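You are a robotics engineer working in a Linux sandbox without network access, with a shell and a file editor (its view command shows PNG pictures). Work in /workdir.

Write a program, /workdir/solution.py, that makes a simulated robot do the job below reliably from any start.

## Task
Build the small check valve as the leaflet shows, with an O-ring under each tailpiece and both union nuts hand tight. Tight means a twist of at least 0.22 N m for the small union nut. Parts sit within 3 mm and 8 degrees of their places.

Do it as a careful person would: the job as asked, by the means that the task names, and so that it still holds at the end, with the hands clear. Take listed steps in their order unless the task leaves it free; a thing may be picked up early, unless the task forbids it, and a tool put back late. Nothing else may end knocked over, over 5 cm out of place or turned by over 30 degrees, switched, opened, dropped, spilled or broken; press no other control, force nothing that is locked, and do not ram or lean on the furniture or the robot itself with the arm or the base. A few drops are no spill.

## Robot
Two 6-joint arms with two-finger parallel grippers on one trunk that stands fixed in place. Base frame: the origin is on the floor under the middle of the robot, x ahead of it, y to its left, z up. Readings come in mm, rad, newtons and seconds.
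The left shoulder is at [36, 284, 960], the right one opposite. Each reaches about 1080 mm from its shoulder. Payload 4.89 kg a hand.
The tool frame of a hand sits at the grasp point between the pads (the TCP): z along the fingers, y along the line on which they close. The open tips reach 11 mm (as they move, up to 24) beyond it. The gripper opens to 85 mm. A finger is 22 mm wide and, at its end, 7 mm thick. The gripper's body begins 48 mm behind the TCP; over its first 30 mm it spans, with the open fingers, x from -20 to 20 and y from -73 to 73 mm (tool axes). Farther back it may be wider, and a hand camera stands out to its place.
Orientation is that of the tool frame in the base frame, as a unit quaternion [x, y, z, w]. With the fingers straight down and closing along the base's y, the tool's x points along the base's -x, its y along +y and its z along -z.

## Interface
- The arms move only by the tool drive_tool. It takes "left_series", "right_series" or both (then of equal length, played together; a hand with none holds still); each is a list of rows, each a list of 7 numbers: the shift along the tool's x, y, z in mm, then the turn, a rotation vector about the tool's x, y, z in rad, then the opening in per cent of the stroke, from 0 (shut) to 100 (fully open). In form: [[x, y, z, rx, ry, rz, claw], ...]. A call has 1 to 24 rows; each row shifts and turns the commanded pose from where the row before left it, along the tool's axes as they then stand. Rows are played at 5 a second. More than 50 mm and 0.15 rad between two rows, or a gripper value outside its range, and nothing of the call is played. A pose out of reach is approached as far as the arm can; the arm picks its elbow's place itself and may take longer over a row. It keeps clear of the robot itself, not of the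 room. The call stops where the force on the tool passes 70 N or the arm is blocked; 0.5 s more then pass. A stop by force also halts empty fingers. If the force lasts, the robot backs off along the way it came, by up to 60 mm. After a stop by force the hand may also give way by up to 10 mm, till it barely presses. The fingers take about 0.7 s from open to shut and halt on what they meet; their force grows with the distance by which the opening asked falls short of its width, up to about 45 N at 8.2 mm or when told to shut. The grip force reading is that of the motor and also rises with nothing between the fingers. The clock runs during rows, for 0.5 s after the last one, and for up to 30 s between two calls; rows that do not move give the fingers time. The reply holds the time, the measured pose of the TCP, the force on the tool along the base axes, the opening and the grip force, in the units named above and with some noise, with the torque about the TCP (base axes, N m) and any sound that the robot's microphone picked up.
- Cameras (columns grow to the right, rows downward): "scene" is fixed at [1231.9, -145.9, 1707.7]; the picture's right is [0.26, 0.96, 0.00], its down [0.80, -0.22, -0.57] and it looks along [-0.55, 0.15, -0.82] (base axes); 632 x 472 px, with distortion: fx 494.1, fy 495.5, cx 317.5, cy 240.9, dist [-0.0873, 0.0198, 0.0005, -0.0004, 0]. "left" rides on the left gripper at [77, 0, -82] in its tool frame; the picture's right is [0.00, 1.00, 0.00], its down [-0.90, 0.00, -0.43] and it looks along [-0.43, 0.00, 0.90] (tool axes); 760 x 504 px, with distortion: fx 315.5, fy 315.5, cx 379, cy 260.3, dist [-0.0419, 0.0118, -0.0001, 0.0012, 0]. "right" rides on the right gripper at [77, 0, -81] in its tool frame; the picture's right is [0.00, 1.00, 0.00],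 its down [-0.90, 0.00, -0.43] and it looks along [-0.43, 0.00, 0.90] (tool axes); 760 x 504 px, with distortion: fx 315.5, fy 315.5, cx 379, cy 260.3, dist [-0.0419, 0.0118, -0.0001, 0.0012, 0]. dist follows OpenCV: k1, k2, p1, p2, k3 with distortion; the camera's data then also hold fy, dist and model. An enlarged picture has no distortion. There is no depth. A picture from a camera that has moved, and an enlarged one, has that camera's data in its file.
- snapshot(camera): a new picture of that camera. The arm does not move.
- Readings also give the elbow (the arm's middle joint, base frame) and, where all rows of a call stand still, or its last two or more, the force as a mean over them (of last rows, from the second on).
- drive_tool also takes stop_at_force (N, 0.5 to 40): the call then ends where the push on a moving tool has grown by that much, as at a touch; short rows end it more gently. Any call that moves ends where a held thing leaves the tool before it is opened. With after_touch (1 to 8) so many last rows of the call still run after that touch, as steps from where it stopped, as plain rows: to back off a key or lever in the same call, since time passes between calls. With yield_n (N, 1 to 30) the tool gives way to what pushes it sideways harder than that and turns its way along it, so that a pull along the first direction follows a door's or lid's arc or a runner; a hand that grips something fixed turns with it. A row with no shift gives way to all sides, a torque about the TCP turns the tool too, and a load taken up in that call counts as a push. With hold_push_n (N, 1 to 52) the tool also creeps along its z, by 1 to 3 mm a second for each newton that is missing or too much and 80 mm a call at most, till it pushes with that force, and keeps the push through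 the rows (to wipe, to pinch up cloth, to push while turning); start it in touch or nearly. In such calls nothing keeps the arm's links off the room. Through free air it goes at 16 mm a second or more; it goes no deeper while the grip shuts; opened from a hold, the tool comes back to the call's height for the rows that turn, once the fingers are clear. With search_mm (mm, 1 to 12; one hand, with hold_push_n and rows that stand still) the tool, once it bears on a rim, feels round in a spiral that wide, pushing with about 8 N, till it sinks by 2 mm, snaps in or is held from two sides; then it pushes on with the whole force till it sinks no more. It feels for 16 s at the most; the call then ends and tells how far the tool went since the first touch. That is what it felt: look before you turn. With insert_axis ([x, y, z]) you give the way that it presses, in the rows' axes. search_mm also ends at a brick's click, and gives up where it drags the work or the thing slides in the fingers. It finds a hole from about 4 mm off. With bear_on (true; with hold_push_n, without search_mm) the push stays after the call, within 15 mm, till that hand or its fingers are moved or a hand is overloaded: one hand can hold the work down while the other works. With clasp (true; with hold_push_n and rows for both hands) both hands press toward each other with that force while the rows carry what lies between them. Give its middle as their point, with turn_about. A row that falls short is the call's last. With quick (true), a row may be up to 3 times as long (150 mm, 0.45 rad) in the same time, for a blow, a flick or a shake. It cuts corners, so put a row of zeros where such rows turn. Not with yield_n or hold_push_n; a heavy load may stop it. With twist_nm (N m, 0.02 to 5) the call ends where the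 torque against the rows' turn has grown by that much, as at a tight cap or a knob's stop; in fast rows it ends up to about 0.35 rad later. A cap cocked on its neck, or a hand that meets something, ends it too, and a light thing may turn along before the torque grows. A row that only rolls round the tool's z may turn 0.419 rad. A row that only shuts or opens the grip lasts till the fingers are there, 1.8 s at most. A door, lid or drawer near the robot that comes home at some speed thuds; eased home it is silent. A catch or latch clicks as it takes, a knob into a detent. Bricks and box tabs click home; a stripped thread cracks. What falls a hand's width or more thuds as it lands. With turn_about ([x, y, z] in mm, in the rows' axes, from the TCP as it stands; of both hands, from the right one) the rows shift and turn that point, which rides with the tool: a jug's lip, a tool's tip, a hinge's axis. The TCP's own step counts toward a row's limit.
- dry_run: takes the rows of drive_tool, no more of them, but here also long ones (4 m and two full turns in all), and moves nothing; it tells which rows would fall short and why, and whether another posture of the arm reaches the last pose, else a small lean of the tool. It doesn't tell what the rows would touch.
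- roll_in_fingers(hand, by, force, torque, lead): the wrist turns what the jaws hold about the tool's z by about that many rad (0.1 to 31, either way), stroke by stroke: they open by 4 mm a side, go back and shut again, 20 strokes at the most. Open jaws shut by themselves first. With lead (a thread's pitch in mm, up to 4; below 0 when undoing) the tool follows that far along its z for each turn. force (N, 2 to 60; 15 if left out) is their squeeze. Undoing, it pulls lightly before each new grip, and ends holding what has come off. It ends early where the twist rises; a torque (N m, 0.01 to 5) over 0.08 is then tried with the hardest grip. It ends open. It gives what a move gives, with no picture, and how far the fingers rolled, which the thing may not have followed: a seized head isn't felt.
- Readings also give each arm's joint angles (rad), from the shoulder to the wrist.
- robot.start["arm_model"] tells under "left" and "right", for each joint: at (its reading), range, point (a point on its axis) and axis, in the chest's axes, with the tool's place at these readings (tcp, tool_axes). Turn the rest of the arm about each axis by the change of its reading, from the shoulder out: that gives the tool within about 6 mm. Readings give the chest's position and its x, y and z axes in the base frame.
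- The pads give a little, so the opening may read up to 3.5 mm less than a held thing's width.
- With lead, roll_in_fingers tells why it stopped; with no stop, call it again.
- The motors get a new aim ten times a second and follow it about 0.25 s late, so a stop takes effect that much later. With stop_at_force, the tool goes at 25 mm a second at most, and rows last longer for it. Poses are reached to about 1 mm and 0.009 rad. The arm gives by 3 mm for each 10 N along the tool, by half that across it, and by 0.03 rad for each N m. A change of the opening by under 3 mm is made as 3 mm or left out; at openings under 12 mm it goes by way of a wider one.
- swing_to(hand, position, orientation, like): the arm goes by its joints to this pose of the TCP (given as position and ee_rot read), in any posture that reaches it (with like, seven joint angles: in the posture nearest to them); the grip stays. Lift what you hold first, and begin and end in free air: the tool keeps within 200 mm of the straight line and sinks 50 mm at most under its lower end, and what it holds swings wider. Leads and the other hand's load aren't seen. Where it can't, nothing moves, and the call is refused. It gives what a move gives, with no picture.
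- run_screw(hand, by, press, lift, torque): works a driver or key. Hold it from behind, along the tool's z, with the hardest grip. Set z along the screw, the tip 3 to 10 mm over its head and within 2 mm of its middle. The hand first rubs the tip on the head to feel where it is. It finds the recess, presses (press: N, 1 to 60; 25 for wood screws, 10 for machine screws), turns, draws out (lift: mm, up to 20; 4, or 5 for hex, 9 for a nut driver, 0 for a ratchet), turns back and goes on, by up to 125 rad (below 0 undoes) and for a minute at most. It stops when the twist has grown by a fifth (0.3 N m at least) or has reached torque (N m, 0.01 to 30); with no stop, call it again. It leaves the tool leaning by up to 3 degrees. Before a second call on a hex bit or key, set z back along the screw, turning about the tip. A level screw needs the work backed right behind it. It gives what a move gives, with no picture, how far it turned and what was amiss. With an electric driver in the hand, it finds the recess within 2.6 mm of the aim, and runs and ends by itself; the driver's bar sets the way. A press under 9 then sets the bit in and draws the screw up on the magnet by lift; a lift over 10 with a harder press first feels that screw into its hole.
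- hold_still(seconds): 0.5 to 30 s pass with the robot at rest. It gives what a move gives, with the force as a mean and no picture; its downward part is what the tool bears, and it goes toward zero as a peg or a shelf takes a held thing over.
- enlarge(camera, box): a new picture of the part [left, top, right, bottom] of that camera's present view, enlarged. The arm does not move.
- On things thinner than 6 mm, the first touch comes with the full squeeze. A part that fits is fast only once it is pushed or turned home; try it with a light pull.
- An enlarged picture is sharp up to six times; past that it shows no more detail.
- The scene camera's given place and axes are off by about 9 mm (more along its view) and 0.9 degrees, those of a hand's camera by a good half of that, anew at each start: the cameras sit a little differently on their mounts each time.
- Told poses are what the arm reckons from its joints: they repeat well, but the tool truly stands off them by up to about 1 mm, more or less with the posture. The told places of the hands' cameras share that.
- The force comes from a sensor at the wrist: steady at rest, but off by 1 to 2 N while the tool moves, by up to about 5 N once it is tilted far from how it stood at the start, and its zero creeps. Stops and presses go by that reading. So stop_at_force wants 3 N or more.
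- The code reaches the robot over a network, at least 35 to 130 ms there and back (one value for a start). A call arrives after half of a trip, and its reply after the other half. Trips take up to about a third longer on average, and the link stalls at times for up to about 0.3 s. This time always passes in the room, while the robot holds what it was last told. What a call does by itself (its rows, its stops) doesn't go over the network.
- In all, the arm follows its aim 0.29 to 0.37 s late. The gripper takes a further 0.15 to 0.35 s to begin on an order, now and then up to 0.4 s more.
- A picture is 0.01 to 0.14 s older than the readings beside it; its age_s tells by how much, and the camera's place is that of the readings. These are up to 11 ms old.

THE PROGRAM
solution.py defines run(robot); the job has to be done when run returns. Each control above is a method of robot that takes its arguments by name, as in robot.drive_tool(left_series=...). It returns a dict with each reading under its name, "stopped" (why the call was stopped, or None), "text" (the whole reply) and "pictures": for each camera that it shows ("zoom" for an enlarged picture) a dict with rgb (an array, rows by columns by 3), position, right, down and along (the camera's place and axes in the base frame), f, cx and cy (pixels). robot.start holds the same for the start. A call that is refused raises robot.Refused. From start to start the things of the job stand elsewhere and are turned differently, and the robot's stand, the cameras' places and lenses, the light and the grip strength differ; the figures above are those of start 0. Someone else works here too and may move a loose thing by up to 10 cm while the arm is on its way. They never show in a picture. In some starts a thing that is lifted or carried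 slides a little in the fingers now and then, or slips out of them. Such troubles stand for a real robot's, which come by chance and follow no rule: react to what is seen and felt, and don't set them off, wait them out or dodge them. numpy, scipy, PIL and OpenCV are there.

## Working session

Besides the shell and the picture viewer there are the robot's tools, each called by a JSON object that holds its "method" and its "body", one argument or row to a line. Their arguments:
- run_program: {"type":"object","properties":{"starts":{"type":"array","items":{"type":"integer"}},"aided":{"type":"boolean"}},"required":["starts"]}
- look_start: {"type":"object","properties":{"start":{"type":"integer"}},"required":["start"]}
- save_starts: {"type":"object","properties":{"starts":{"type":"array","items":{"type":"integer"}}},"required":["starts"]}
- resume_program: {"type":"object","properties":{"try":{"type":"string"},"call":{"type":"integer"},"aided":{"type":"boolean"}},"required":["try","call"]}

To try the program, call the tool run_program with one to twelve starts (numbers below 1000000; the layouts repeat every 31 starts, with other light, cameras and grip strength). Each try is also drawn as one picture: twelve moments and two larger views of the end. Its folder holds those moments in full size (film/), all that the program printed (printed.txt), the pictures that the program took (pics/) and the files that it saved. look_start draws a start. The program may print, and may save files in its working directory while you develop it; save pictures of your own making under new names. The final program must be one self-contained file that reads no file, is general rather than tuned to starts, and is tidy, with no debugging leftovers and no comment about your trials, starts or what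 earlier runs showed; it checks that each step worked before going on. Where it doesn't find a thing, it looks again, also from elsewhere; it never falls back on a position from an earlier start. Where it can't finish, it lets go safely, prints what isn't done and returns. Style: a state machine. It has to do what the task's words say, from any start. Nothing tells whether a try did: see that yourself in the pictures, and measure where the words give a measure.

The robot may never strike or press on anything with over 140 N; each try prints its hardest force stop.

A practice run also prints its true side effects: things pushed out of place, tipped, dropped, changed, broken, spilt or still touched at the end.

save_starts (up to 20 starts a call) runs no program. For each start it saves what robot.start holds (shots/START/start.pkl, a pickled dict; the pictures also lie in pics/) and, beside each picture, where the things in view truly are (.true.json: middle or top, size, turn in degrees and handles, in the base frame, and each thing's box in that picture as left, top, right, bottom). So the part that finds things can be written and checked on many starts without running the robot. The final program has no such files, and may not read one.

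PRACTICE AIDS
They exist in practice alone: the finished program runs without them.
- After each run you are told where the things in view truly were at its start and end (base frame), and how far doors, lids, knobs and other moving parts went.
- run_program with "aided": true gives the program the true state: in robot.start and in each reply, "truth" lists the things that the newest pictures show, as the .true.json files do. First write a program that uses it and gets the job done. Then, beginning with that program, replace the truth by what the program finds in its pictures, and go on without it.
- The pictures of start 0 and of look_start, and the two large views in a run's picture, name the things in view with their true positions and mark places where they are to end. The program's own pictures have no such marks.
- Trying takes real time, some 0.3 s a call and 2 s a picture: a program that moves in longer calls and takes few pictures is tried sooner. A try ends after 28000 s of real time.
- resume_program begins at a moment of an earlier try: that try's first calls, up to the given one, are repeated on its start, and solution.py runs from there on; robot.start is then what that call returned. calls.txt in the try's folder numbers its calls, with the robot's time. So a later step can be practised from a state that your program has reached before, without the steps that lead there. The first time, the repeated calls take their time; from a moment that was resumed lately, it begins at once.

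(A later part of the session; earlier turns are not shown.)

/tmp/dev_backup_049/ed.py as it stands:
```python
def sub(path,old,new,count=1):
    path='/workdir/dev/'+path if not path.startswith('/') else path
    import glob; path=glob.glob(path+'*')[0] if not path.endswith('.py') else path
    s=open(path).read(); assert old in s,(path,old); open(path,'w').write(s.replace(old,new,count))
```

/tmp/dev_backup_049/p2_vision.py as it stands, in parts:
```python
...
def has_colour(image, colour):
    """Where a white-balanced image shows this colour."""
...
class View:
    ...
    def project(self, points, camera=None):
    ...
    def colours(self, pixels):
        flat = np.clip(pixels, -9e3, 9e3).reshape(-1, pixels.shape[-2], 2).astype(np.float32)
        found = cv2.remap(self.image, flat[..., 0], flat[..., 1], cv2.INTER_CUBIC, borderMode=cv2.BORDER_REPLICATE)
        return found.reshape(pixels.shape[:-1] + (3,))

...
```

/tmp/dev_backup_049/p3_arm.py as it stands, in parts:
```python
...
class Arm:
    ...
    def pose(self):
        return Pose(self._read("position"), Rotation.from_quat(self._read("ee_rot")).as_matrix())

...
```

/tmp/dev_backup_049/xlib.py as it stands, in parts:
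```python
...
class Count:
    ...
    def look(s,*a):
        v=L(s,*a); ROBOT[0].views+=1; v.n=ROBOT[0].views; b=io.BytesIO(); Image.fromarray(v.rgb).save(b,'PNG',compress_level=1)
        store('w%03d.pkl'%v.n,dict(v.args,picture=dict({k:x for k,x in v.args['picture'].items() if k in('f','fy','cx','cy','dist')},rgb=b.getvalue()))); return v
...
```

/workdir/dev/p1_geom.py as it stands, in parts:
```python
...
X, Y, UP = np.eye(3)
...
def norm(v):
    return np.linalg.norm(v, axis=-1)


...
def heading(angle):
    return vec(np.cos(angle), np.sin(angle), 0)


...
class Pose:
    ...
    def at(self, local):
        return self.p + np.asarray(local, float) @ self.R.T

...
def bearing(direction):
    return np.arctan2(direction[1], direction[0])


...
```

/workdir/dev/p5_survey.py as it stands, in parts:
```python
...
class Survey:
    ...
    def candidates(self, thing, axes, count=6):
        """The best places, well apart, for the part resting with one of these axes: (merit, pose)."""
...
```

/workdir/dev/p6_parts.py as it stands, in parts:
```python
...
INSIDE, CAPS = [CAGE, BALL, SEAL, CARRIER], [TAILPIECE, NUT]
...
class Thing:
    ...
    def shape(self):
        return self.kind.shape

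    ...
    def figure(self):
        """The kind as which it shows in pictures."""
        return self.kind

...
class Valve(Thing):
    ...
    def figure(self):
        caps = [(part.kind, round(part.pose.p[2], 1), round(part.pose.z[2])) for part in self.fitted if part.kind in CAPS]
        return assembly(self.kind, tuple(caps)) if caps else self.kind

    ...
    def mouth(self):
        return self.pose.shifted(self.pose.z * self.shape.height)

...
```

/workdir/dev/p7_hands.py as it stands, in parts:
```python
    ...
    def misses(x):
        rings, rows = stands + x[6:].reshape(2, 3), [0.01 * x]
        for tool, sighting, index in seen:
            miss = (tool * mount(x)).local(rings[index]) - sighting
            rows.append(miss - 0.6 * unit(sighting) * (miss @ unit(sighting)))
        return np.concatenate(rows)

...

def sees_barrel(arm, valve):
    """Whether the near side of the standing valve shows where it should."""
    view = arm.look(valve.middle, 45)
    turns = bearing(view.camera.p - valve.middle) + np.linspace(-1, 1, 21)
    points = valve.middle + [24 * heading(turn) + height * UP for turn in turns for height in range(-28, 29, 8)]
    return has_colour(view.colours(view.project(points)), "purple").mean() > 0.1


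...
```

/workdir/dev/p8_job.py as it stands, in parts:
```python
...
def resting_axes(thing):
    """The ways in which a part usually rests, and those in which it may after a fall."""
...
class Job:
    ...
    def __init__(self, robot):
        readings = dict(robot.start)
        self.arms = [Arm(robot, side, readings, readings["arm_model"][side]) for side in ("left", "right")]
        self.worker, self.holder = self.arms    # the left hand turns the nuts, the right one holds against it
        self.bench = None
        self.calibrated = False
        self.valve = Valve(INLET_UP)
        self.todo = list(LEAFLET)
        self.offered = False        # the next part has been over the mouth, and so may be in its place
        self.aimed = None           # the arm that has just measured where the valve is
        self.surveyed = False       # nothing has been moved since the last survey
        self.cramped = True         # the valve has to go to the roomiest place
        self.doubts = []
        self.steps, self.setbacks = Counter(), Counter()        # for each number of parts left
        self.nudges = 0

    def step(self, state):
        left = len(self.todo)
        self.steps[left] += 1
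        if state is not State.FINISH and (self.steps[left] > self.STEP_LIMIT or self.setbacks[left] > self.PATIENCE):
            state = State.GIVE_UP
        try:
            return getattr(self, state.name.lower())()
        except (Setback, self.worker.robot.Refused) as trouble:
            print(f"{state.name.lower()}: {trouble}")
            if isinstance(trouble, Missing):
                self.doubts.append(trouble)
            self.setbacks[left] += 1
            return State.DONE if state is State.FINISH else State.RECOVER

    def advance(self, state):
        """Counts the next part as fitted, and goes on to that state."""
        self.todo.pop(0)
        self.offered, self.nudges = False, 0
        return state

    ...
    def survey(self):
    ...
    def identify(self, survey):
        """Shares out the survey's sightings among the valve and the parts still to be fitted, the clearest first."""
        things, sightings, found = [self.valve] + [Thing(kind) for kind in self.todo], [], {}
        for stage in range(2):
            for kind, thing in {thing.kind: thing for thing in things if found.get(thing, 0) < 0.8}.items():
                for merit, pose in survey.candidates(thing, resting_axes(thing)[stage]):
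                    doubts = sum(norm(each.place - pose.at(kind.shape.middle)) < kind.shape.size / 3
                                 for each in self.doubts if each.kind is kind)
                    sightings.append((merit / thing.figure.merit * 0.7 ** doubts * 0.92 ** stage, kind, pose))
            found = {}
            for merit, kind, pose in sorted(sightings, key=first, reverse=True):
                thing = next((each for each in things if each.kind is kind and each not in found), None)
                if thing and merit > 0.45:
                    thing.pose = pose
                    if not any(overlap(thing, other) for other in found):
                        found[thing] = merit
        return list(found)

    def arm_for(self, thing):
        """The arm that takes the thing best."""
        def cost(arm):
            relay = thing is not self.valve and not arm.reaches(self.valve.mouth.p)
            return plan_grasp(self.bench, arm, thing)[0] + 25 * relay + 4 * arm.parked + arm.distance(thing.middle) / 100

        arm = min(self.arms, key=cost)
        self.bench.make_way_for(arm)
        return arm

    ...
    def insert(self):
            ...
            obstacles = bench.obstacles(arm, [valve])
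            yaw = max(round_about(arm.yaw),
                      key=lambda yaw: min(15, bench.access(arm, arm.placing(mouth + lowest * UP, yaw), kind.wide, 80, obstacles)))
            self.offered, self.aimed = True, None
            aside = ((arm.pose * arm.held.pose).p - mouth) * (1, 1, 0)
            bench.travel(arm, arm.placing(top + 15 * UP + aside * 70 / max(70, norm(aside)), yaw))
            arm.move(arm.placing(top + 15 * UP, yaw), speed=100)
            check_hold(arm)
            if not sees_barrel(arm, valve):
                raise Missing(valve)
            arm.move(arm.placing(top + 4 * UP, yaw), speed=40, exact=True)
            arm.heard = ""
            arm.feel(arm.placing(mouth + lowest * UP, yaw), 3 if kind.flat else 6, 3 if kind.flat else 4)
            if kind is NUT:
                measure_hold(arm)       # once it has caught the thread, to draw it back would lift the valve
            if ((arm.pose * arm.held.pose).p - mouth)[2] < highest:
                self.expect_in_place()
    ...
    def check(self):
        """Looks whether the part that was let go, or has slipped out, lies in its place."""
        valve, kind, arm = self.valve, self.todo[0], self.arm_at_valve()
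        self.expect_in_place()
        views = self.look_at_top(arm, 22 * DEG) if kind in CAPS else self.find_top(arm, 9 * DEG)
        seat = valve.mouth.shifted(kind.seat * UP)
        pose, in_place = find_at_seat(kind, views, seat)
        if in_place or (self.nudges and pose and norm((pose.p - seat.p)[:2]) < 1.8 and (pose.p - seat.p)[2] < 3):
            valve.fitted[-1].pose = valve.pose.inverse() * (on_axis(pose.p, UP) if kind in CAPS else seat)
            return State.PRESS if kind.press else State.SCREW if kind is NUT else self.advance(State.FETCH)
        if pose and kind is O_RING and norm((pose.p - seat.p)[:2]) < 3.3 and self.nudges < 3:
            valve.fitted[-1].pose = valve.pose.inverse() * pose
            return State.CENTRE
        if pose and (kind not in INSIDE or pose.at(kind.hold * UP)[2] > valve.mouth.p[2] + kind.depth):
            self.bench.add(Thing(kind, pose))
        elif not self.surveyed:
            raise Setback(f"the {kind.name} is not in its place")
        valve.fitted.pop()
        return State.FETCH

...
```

```bash
cd /workdir; cat dev/p3_arm.py; cat dev/ed.py dev/mk.sh
```

```text
# ---------------------------------------------------------------- one arm

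class Setback(Exception):
    """A step did not work out; the job goes on with a fresh look."""


class NoView(Setback):
    """The camera has no place from which to see something."""


class Arm:
    """Motion, grip and camera of one hand. Both arms share one dict of readings."""
    REACH = 845             # from its base, with the tool pointing down

    def __init__(self, robot, side, readings, model):
        self.robot, self.side, self.readings = robot, side, readings
        self.chain = Chain(model, Pose(vec(*readings["chest position"]), np.array(readings["chest axes"]).T))
        self.outward = np.sign(self.chain.base[1])
        self.home = vec(0.45 * self.outward * self.chain.axes[0, 2], -0.05, 1.4, 1.6, np.pi / 2, 0)
        self.mount = CAMERA_MOUNT
        self.lens = readings["pictures"][side]
        self.white = np.percentile(self.lens["rgb"].reshape(-1, 3), 85, axis=0)
        self.opening = min(self.width, STROKE)
        self.aim = self.pose
        self.held = None
        self.heard = ""

    def _read(self, name):
        return np.array(self.readings[f"{self.side}_{name}"], float)

    @property
    def pose(self):
        return Pose(self._read("position"), Rotation.from_quat(self._read("ee_rot")).as_matrix())

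    @property
    def q(self):
        return self._read("joint angles")[Chain.JOINTS]

    @property
    def parked(self):
        return abs(self.q - self.home).max() < 0.1

    @property
    def yaw(self):
        return bearing(-self.pose.R[:, 0])

    @property
    def width(self):
        return float(self._read("width"))

    @property
    def spread(self):
        return max(self.opening, self.width)

    @property
    def force(self):
        return self._read("force")

    @property
    def moment(self):
        return self._read("moment")

    def play(self, steps, **options):
        """Plays (shift, turn) steps in the tool's axes. Gives why the robot stopped, or None."""
        rows = [[*map(float, step), float(np.clip(100 * self.opening / STROKE, 0, 100))] for step in steps]
        for begin in range(0, len(rows), 24):
            reply = self.robot.drive_tool(**{f"{self.side}_series": rows[begin:begin + 24]}, **options)
            self.readings.update(reply)
            self.heard += reply.get("heard") or ""
            if reply["stopped"]:
                self.aim = self.pose
                return reply["stopped"]
        return None

    def follow(self, poses, speed=150.0, spin=0.6, **options):
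        """Goes through the poses at the given mm/s and rad/s."""
        steps, last = [], self.aim
        for pose in poses:
            count = int(max(norm(pose.p - last.p) / speed, norm(rotvec(last.R.T @ pose.R)) / spin) * 5) + 1
            for a, b in itertools.pairwise(last.toward(pose, k / count) for k in range(count + 1)):
                steps.append(np.r_[a.local(b.p), rotvec(a.R.T @ b.R)])
            last = pose
        self.aim = last
        stopped = self.play(steps, **options)
        self.aim = self.aim.toward(self.pose, 1.0 if norm(self.aim.p - self.pose.p) > 1.5 else 0.25)
        return stopped

    def move(self, *poses, speed=150.0, exact=False):
        """A move through free air; an exact one is corrected till the reading agrees."""
        stopped = self.follow(poses, speed)
        if stopped and "left the tool" in stopped and not self.held:
            stopped = self.follow(poses[-1:], speed)
        for _ in range(4):
            if stopped or norm(self.pose.p - poses[-1].p) < (0.7 if exact else 4):
                break
            stopped = "it bears on something" if norm(self.force) > 18 else self.follow(poses[-1:], speed)
        if stopped or norm(self.pose.p - poses[-1].p) > 8:
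            raise Setback(f"the {self.side} arm was stopped: {stopped}")

    def feel(self, pose, speed, force):
        """Goes toward the pose till it touches something. Tells whether it did."""
        stopped = self.follow([pose], speed, stop_at_force=force)
        self.aim = self.pose
        return bool(stopped)

    def push(self, force, rows):
        self.play(np.zeros((rows, 6)), hold_push_n=force)

    def ease(self, force):
        """Ends a push of this force; the arm's aim then still lies deeper than its tool."""
        self.play([(0, 0, -0.2 * force, 0, 0, 0)] * 2)
        self.aim = self.pose

    def roll(self, angle, step=0.4, lead=0.0, pause=0, **options):
        """Turns the tool about its own axis, going on by lead for each full turn. Gives why it stopped, or None."""
        count, advance = int(abs(angle) / step) + 1, lead * angle / (2 * np.pi)
        self.aim = self.aim * Pose(UP * advance, rot(UP * angle))
        return self.play([(0, 0, advance / count, 0, 0, angle / count)] * count + [np.zeros(6)] * pause, **options)

    def wrist_room(self, way, limit=2.8):
        """The roll, that way round (1 or -1), that takes the wrist to its limit."""
        tool, _, axes = self.chain.forward(self.q)
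        return way * limit - np.sign(axes[5] @ tool.z) * self.q[5]

    def swing(self, route):
        """Goes through these sets of joint angles."""
        self.move(*(self.chain.forward(q)[0] for q in joint_steps(route, 0.1)[1:]), speed=100 if self.held else 240)

    def rest(self, rows=2):
        self.play(np.zeros((rows, 6)))

    def grip(self, opening):
        self.opening = float(np.clip(opening, 0, STROKE))
        self.rest(1)

    def look(self, point=None, radius=None):
        """A picture of all that the camera sees, or an enlarged one of the surroundings of a point."""
        if point is None:
            picture = self.robot.snapshot(camera=self.side)["pictures"][self.side]
        else:
            whole = View(self.lens, self.pose, self.mount, self.width, self.white)
            half = vec(whole.extent[0] / whole.extent[1], 1) * np.clip(1.1 * radius * whole.scale(point), 42, 245)
            low = np.clip(whole.project(point) - half, 0, whole.extent - 2 * half)
            picture = self.robot.enlarge(camera=self.side, box=[*map(float, low), *map(float, low + 2 * half)])
            picture = picture["pictures"]["zoom"]
        axes = Rotation.from_matrix(np.column_stack([picture[k] for k in ("right", "down", "along")])).as_matrix()
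        return View(picture, Pose(self.pose.p, axes @ CAMERA_AXES.T), self.mount, self.width, self.white)

    def aiming(self, point, azimuth, slant, distance, bias=0.0):
        """The tool's pose for a look at the point, slanting down toward azimuth; bias moves it up in the picture."""
        sight, axis = (heading(azimuth) * np.sin(angle) - UP * np.cos(angle) for angle in (slant, slant + bias))
        return Pose(point - distance * sight, axes_from(axis, heading(azimuth + np.pi / 2))) * self.mount.inverse()

    def placing(self, foot, yaw, pitch=0.0):
        """The tool's pose that brings the held part's foot there, upright or pitched about the fingers' line."""
        part = self.held.pose
        return Pose(foot, rot(UP * yaw) @ rot(Y * pitch)) * Pose(part.p, axes_from(part.z, np.cross(Y, part.z))).inverse()

    def facing(self, point):
        return bearing(point - self.chain.base)

    def distance(self, point):
        return norm((point - self.chain.base)[:2])

    def reaches(self, point):
        """Whether the arm can work straight down on this point."""
        return self.distance(point) < self.REACH

    def spheres(self, q):
        """The tool's pose, and spheres (x, y, z, radius) round the arm from the elbow to the flange."""
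        tool, points, _ = self.chain.forward(q)
        centres = np.r_[np.linspace(points[2], points[3], 7), [points[4], tool.at((0, 0, -242)), points[5]]]
        return tool, np.c_[centres, [66, 50, 50, 50, 50, 50, 62, 62, 62, 48]]


def joint_steps(route, step):
    legs = [np.linspace(a, b, int(abs(b - a).max() / step) + 2)[1:] for a, b in itertools.pairwise(route)]
    return np.concatenate([route[:1], *legs])


def tool_down(point, yaw):
    """The tool pointing down; at yaw 0 the camera is on the robot's side and the fingers close along y."""
    return Pose(np.asarray(point, float), axes_from(-UP, -heading(yaw)))
def sub(path,old,new,count=1):
    path='/workdir/dev/'+path if not path.startswith('/') else path
    import glob; path=glob.glob(path+'*')[0] if not path.endswith('.py') else path
    s=open(path).read(); assert old in s,(path,old); open(path,'w').write(s.replace(old,new,count))
#!/bin/bash
# mk.sh [resume.pkl ...]: development build; mk.sh final: the final program
cd /workdir; cat dev/p[0-9]_*.py > solution.py
if [ "$1" != final ]; then cat dev/xlib.py >> solution.py; [ -n "$1" ] && echo "RESUME=['/workdir/'+p for p in '$*'.split()]" >> solution.py; fi
python3 -c "exec(open('solution.py').read())"; python3 -m pyflakes solution.py 2>/dev/null | head
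```

```bash
cd /workdir; cp -r dev /tmp/dev_backup_051; python3 - <<'EOF'
exec(open('/workdir/dev/ed.py').read())
sub('p7_','''def sees_barrel(arm, valve):
    """Whether the near side of the standing valve shows where it should."""
    view = arm.look(valve.middle, 45)
    turns = bearing(view.camera.p - valve.middle) + np.linspace(-1, 1, 21)
    points = valve.middle + [24 * heading(turn) + height * UP for turn in turns for height in range(-28, 29, 8)]
    return has_colour(view.colours(view.project(points)), "purple").mean() > 0.1
''','''def sees_thread(arm, mouth):
    """Whether the near side of the thread under the standing valve's mouth shows where it should."""
    view = arm.look(mouth, 40)
    turns = bearing(view.camera.p - mouth) + np.linspace(-1, 1, 21)
    points = mouth + [20.5 * heading(turn) - depth * UP for turn in turns for depth in range(3, 16, 3)]
    return has_colour(view.colours(view.project(points)), "purple").mean() > 0.4
''')
sub('p8_','if not sees_barrel(arm, valve):','if not sees_thread(arm, mouth):')
sub('p8_','''                for merit, pose in survey.candidates(thing, resting_axes(thing)[stage]):
                    doubts = sum(norm(each.place - pose.at(kind.shape.middle)) < kind.shape.size / 3
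                                 for each in self.doubts if each.kind is kind)
                    sightings.append((merit / thing.figure.merit * 0.7 ** doubts * 0.92 ** stage, kind, pose))
''','''                for merit, pose in survey.candidates(thing, resting_axes(thing)[stage]):
                    merit *= 0.92 ** stage / thing.figure.merit
                    if merit > 0.45:
                        sightings.append((merit * 0.7 ** self.missed(kind, pose), kind, pose))
''')
sub('p8_','if thing and merit > 0.45:','if thing:')
sub('p8_','''    def arm_for(self, thing):''','''    def missed(self, kind, pose):
        """How often a closer look has found no such part there."""
        middle = pose.at(kind.shape.middle)
        return sum(each.kind is kind and norm(each.place - middle) < kind.shape.size / 3 for each in self.misses)

    def arm_for(self, thing):''')
sub('p8_','self.doubts = []','self.misses = []')
sub('p8_','self.doubts.append(trouble)','self.misses.append(trouble)')
sub('p8_','self.offered, self.nudges = False, 0','self.offered, self.nudges, self.misses = False, 0, []')
sub('p8_','''        if pose and (kind not in INSIDE or pose.at(kind.hold * UP)[2] > valve.mouth.p[2] + kind.depth):
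            self.bench''','''        exposed = pose and (kind not in INSIDE or pose.at(kind.hold * UP)[2] > valve.mouth.p[2] + kind.depth)
        if exposed and not self.missed(kind, pose):
            self.bench''')
EOF
grep -n "doubts" dev/p*.py dev/xlib.py; dev/mk.sh; cat dev/p5_survey.py
```

```text
# ---------------------------------------------------------------- the survey: finding everything in wide pictures

def refine_board(board, views):
    """Draws the outline of the mat, and then the far edges of the board too, onto those of the pictures."""
    def rectangle(half, height):
        corners = np.c_[half * ((1, 1), (-1, 1), (-1, -1), (1, -1), (1, 1)), np.full(5, height)]
        sides = list(itertools.pairwise(corners))
        return (np.concatenate([np.linspace(a, b, 32)[1:-1] for a, b in sides]),
                np.repeat([unit(b - a) for a, b in sides], 30, 0))

    def moved(x):
        return Pose(board.p + x[:3], rot(UP * x[3] / 200) @ board.R)

    mat, plywood = (*rectangle(MAT_HALF, MAT_THICKNESS), darkness), (*rectangle(BOARD_HALF, 0), warmth)
    for reach, outlines in ((16, [mat]), (8, [mat]), (5, [mat, plywood]), (3, [mat, plywood]), (2, [mat, plywood])):
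        slopes, misses = [], []
        for view, (points, ways, tint) in itertools.product(views, outlines):
            far = ((points - board.local(view.camera.p)) * np.cross(ways, UP)).sum(1) > 0
            used = view.shows(board.at(points)) & (far | (tint is darkness))
            if used.any():
                pixels = view.project(board.at(points[used]))
                normals = unit(view.project(board.at((points + ways)[used])) - pixels)[:, ::-1] * (-1, 1)
                misses.append(view.nearest_edges(pixels, normals, reach, tint)[0])
                shifts = [view.project(moved(x).at(points[used])) - pixels for x in np.eye(4)]
                swell = np.tile([tint is darkness, tint is warmth], (len(pixels), 1))
                slopes.append(np.c_[(np.array(shifts) * normals).sum(2).T, swell])
        slopes, misses = np.concatenate(slopes), np.concatenate(misses)
        board = moved(least_squares(lambda x: slopes @ x - misses, np.zeros(6), loss="cauchy", f_scale=reach / 4).x)
    return board


class Sheet:
    """A picture laid flat on a level grid over the work place. Places are in the board's frame."""
    CELL, LEVEL, TILE = 1.5, 10.0, 40
    LOW, COUNT = vec(-450, -270), (640, 440)
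    QUARTERS = CELL * TILE / 4 * vec((-1, -1, 0), (-1, 1, 0), (1, -1, 0), (1, 1, 0))   # a tall part needs finer tiles

    def __init__(self, view, board):
        points = board.at(self.places(np.dstack(np.meshgrid(*map(np.arange, self.COUNT))), self.LEVEL))
        self.eye = board.local(view.camera.p)
        shown = cv2.erode(view.shows(points[2::4, 2::4]).astype(np.float32), np.ones((3, 3)))
        self.shown = cv2.resize(shown, self.COUNT)
        self.image = view.colours(view.project(points))
        self._maps = {}

    @classmethod
    def places(cls, cells, heights):
        return np.concatenate([cls.LOW + cls.CELL * cells, np.broadcast_to(heights, cells.shape[:-1])[..., None]], -1)

    def cells(self, points):
        """Where the points show on the sheet, as column + j * row."""
        flat = self.eye + (points - self.eye) * (self.LEVEL - self.eye[2]) / (points[..., 2:] - self.eye[2])
        return (flat[..., :2] - self.LOW) @ (1, 1j) / self.CELL

    def edges(self, tint):
        """Edge directions as complex numbers, as long as the edge is clear; doubled angles without a tint."""
        if tint not in self._maps:
            image = tint(self.image) if tint else self.image
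            slopes = (cv2.Sobel(image, -1, 1, 0) + 1j * cv2.Sobel(image, -1, 0, 1)) / 8
            ways = -slopes if tint else (slopes ** 2).sum(2)
            ways *= self.shown / (abs(ways) + (6 if tint else 16))
            real, imaginary = (cv2.GaussianBlur(part.astype(np.float32), (0, 0), 0.6) for part in (ways.real, ways.imag))
            self._maps[tint] = (real + 1j * imaginary).astype(np.complex64)
        return self._maps[tint]

    def raised(self, image, height, back=False):
        """An image on this sheet as it lies on the grid at another height, or the other way round."""
        origin, step = self.cells(self.places(vec((0, 0), (1, 1)), height))
        scale, origin = (step - origin).real, origin * image.shape[1] / self.COUNT[0]
        flags = cv2.INTER_LINEAR | (0 if back else cv2.WARP_INVERSE_MAP)
        return cv2.warpAffine(image, vec((scale, 0, origin.real), (0, scale, origin.imag)), image.shape[1::-1], flags=flags)

    def coloured(self, colour):
        if colour not in self._maps:
            self._maps[colour] = has_colour(self.image, colour) * self.shown
        return self._maps[colour]

    def agreement(self, shape, pose, steps):
        """Whether the part shows, and how well edges and colour agree with it, for a square of shifts by whole cells."""
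        def gather(image, spots):
            columns, rows = (np.clip(np.round(each).astype(int) - steps // 2, 0, count - steps)
                             for each, count in zip((spots.real, spots.imag), self.COUNT))
            return sliding_window_view(image, (steps, steps))[rows, columns]

        points, ways, outs = shape.sketch(pose.local(self.eye))
        cells, along, inside = self.cells(pose.at([points, points + 0.1 * ways, points - 1.5 * unit(outs)]))
        shown = gather(self.shown, cells[::5]).mean(0)
        if not shown.any():
            return np.zeros((3, steps, steps))
        normals = 1j * (along - cells) / abs(along - cells)
        normals = normals * np.sign((normals.conj() * (cells - inside)).real) if shape.tint else normals ** 2
        edges = np.einsum("i,ijk", normals.conj().astype(np.complex64), gather(self.edges(shape.tint), cells)).real
        colour = gather(self.coloured(shape.colour), inside[::3]).mean(0)
        if shape.clear:
            outside = cells + 3 * normals
            colour = np.maximum(colour - gather(self.coloured(shape.colour), outside[::3]).mean(0), 0)
        return shown, edges / len(points), colour


def relief(groups):
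    """Points of the edges on which both hands' sheets agree, and agree better than elsewhere on their sight lines."""
    sheets, heights, volume = sum(groups, []), np.arange(-12, 135, 3.0), []
    layers = {sheet: np.dstack([sheet.edges(darkness).real, sheet.edges(darkness).imag, sheet.shown]) for sheet in sheets}
    for height in heights:
        left, right = (sum(sheet.raised(layers[sheet], height) for sheet in group) for group in groups)
        pairs = left * right
        agreement = (pairs[..., 0] + pairs[..., 1]) / np.maximum(pairs[..., 2], 3)
        volume.append(cv2.GaussianBlur(agreement, (0, 0), 2)[::2, ::2] - height / 3000)
    votes = np.zeros_like(volume)
    for sheet in sheets:
        best = np.max([sheet.raised(layer, height, back=True) for layer, height in zip(volume, heights)], 0)
        votes += [layer > 0.93 * sheet.raised(best, height) for layer, height in zip(volume, heights)]
    levels, rows, columns = np.nonzero((votes >= len(sheets) - 1) & (np.array(volume) > 0.08))
    return Sheet.places(2 * np.c_[columns, rows], heights[levels])


def leaning(angle, count):
    return [np.cos(angle) * UP + np.sin(angle) * heading(2 * np.pi * k / count) for k in range(count)]


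class Survey:
    """Wide pictures of the work place from both hands, and the search for parts in them."""

    def __init__(self, bench, groups):
        boards = [refine_board(bench.board, group) for group in groups]
        between = boards[0].toward(boards[1], 0.5)
        self.bench, bench.board = bench, between.shifted(UP * (bench.board.p[2] - between.p[2]))
        sheets = [[Sheet(view, board) for view in group] for group, board in zip(groups, boards)]
        self.sheets, self.relief = sum(sheets, []), relief(sheets)
        self.relief = self.relief[(abs(self.relief[:, :2] - (30, 50)) < (420, 250)).all(1)]
        self.rise = bench.board.p[2] + self.relief[:, 2] - bench.floor(bench.board.at(self.relief), 4)

    def clutter(self):
        """Points of what stands up from the floor. Stray ones are left out, the more strictly on the board's side."""
        points = self.relief[self.rise > 8]
        neighbours = KDTree(points).query_ball_point(points, 20, return_length=True)
        return self.bench.board.at(points[neighbours >= np.where(points[:, 1] > BOARD_HALF[1] + 5, 10, 60)])

    def merit(self, shape, pose, steps):
        """Moves the pose (board's frame) by up to half that many cells to where it suits best. Gives (merit, pose)."""
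        shown, edges, colour = np.sum([sheet.agreement(shape, pose, steps) for sheet in self.sheets], 0)
        merits = (edges / np.maximum(shown, 2.5) + 0.15) * np.sqrt(colour / np.maximum(shown, 2.5))
        row, column = np.unravel_index(merits.argmax(), merits.shape)
        return merits.max(), pose.shifted(Sheet.CELL * vec(column - steps // 2, row - steps // 2, 0))

    def polish(self, shape, pose):
        pose = self.merit(shape, pose, 12)[1]
        turns = vec(-5, 0, 5) * DEG if abs(pose.z[2]) < 0.5 else [0]
        return max((self.merit(shape, pose.turned(rot(UP * turn), pose.at(shape.middle)), 6) for turn in turns), key=first)

    def bonus(self, thing, pose):
        """What the purple barrel adds to the merit of a valve with white caps."""
        return 0 if thing.figure is thing.kind else self.merit(thing.shape, pose, 6)[0]

    def tiles(self, shape):
        """Middles of the squares in which this part may lie, by its colour or by edges above the floor."""
        colour = shape.colour.split()[-1]
        if colour in ("purple", "orange"):
            votes = [sum(sheet.raised(sheet.coloured(colour), height) for sheet in self.sheets)
                     for height in (15, shape.height / 2)]
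            spots = Sheet.places(np.argwhere(np.max(votes, 0) > 1.9)[:, ::-1], 0)
        else:
            spots = self.relief[self.rise > min(shape.height - 8, 5)]
        size = Sheet.TILE * Sheet.CELL
        squares, counts = np.unique(np.concatenate([(spots[:, :2] + shift) // size for shift in (-8, 8)]), axis=0,
                                    return_counts=True)
        middles = np.c_[(squares + 0.5) * size, 0 * counts][counts > 3]
        return middles[(abs(middles[:, :2] - (30, 50)) < (430, 260)).all(1)]

    def sunken(self, thing, pose):
        """Whether the part would lie inside the board."""
        points = pose.at(thing.hull)
        return np.any(points[:, 2] < self.bench.floor(points, -4) - 8)

    def candidates(self, thing, axes, count=6):
        """The best places, well apart, for the part resting with one of these axes: (merit, pose)."""
        shape, board, found, best = thing.figure.afar or thing.figure.shape, self.bench.board, [], []
        for middle in self.tiles(shape):
            inside, near = (self.bench.floor(board.at(middle), margin) >= board.p[2] for margin in (-45, 45))
            floors = {-BOARD_THICKNESS: not inside, 0.5: near, STAND_HEIGHT: near and shape.height < STAND_HEIGHT}
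            for axis, floor in itertools.product(axes, filter(floors.get, floors)):
                on_edge = 0.1 < abs(axis[2]) < 0.99
                if not on_edge or (near and floor < 0):
                    pose = on_axis(middle - axis * shape.middle[2], axis)
                    pose = pose.shifted(UP * (floor - pose.at(thing.hull)[:, 2].min()))
                    if abs(axis[2]) * shape.height < 80:
                        found.append(self.merit(shape, pose, Sheet.TILE))
                    else:
                        found += [self.merit(shape, pose.shifted(shift), Sheet.TILE // 2) for shift in Sheet.QUARTERS]
        found = [each for each in found if not self.sunken(thing, board * each[1])]
        found = [self.polish(shape, pose) for _, pose in sorted(found, key=first)[-40:]]
        found = [(merit + self.bonus(thing, pose), pose) for merit, pose in found]
        for merit, pose in sorted(found, key=first, reverse=True):
            in_sample = (abs(SAMPLE.local(pose.at(shape.middle))) < (26, 26, 96)).all()
            if not in_sample and all(norm((board * pose).at(shape.middle) - other.at(shape.middle)) > 18 for _, other in best):
                best.append((merit, board * pose))
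        return best[:count]
```

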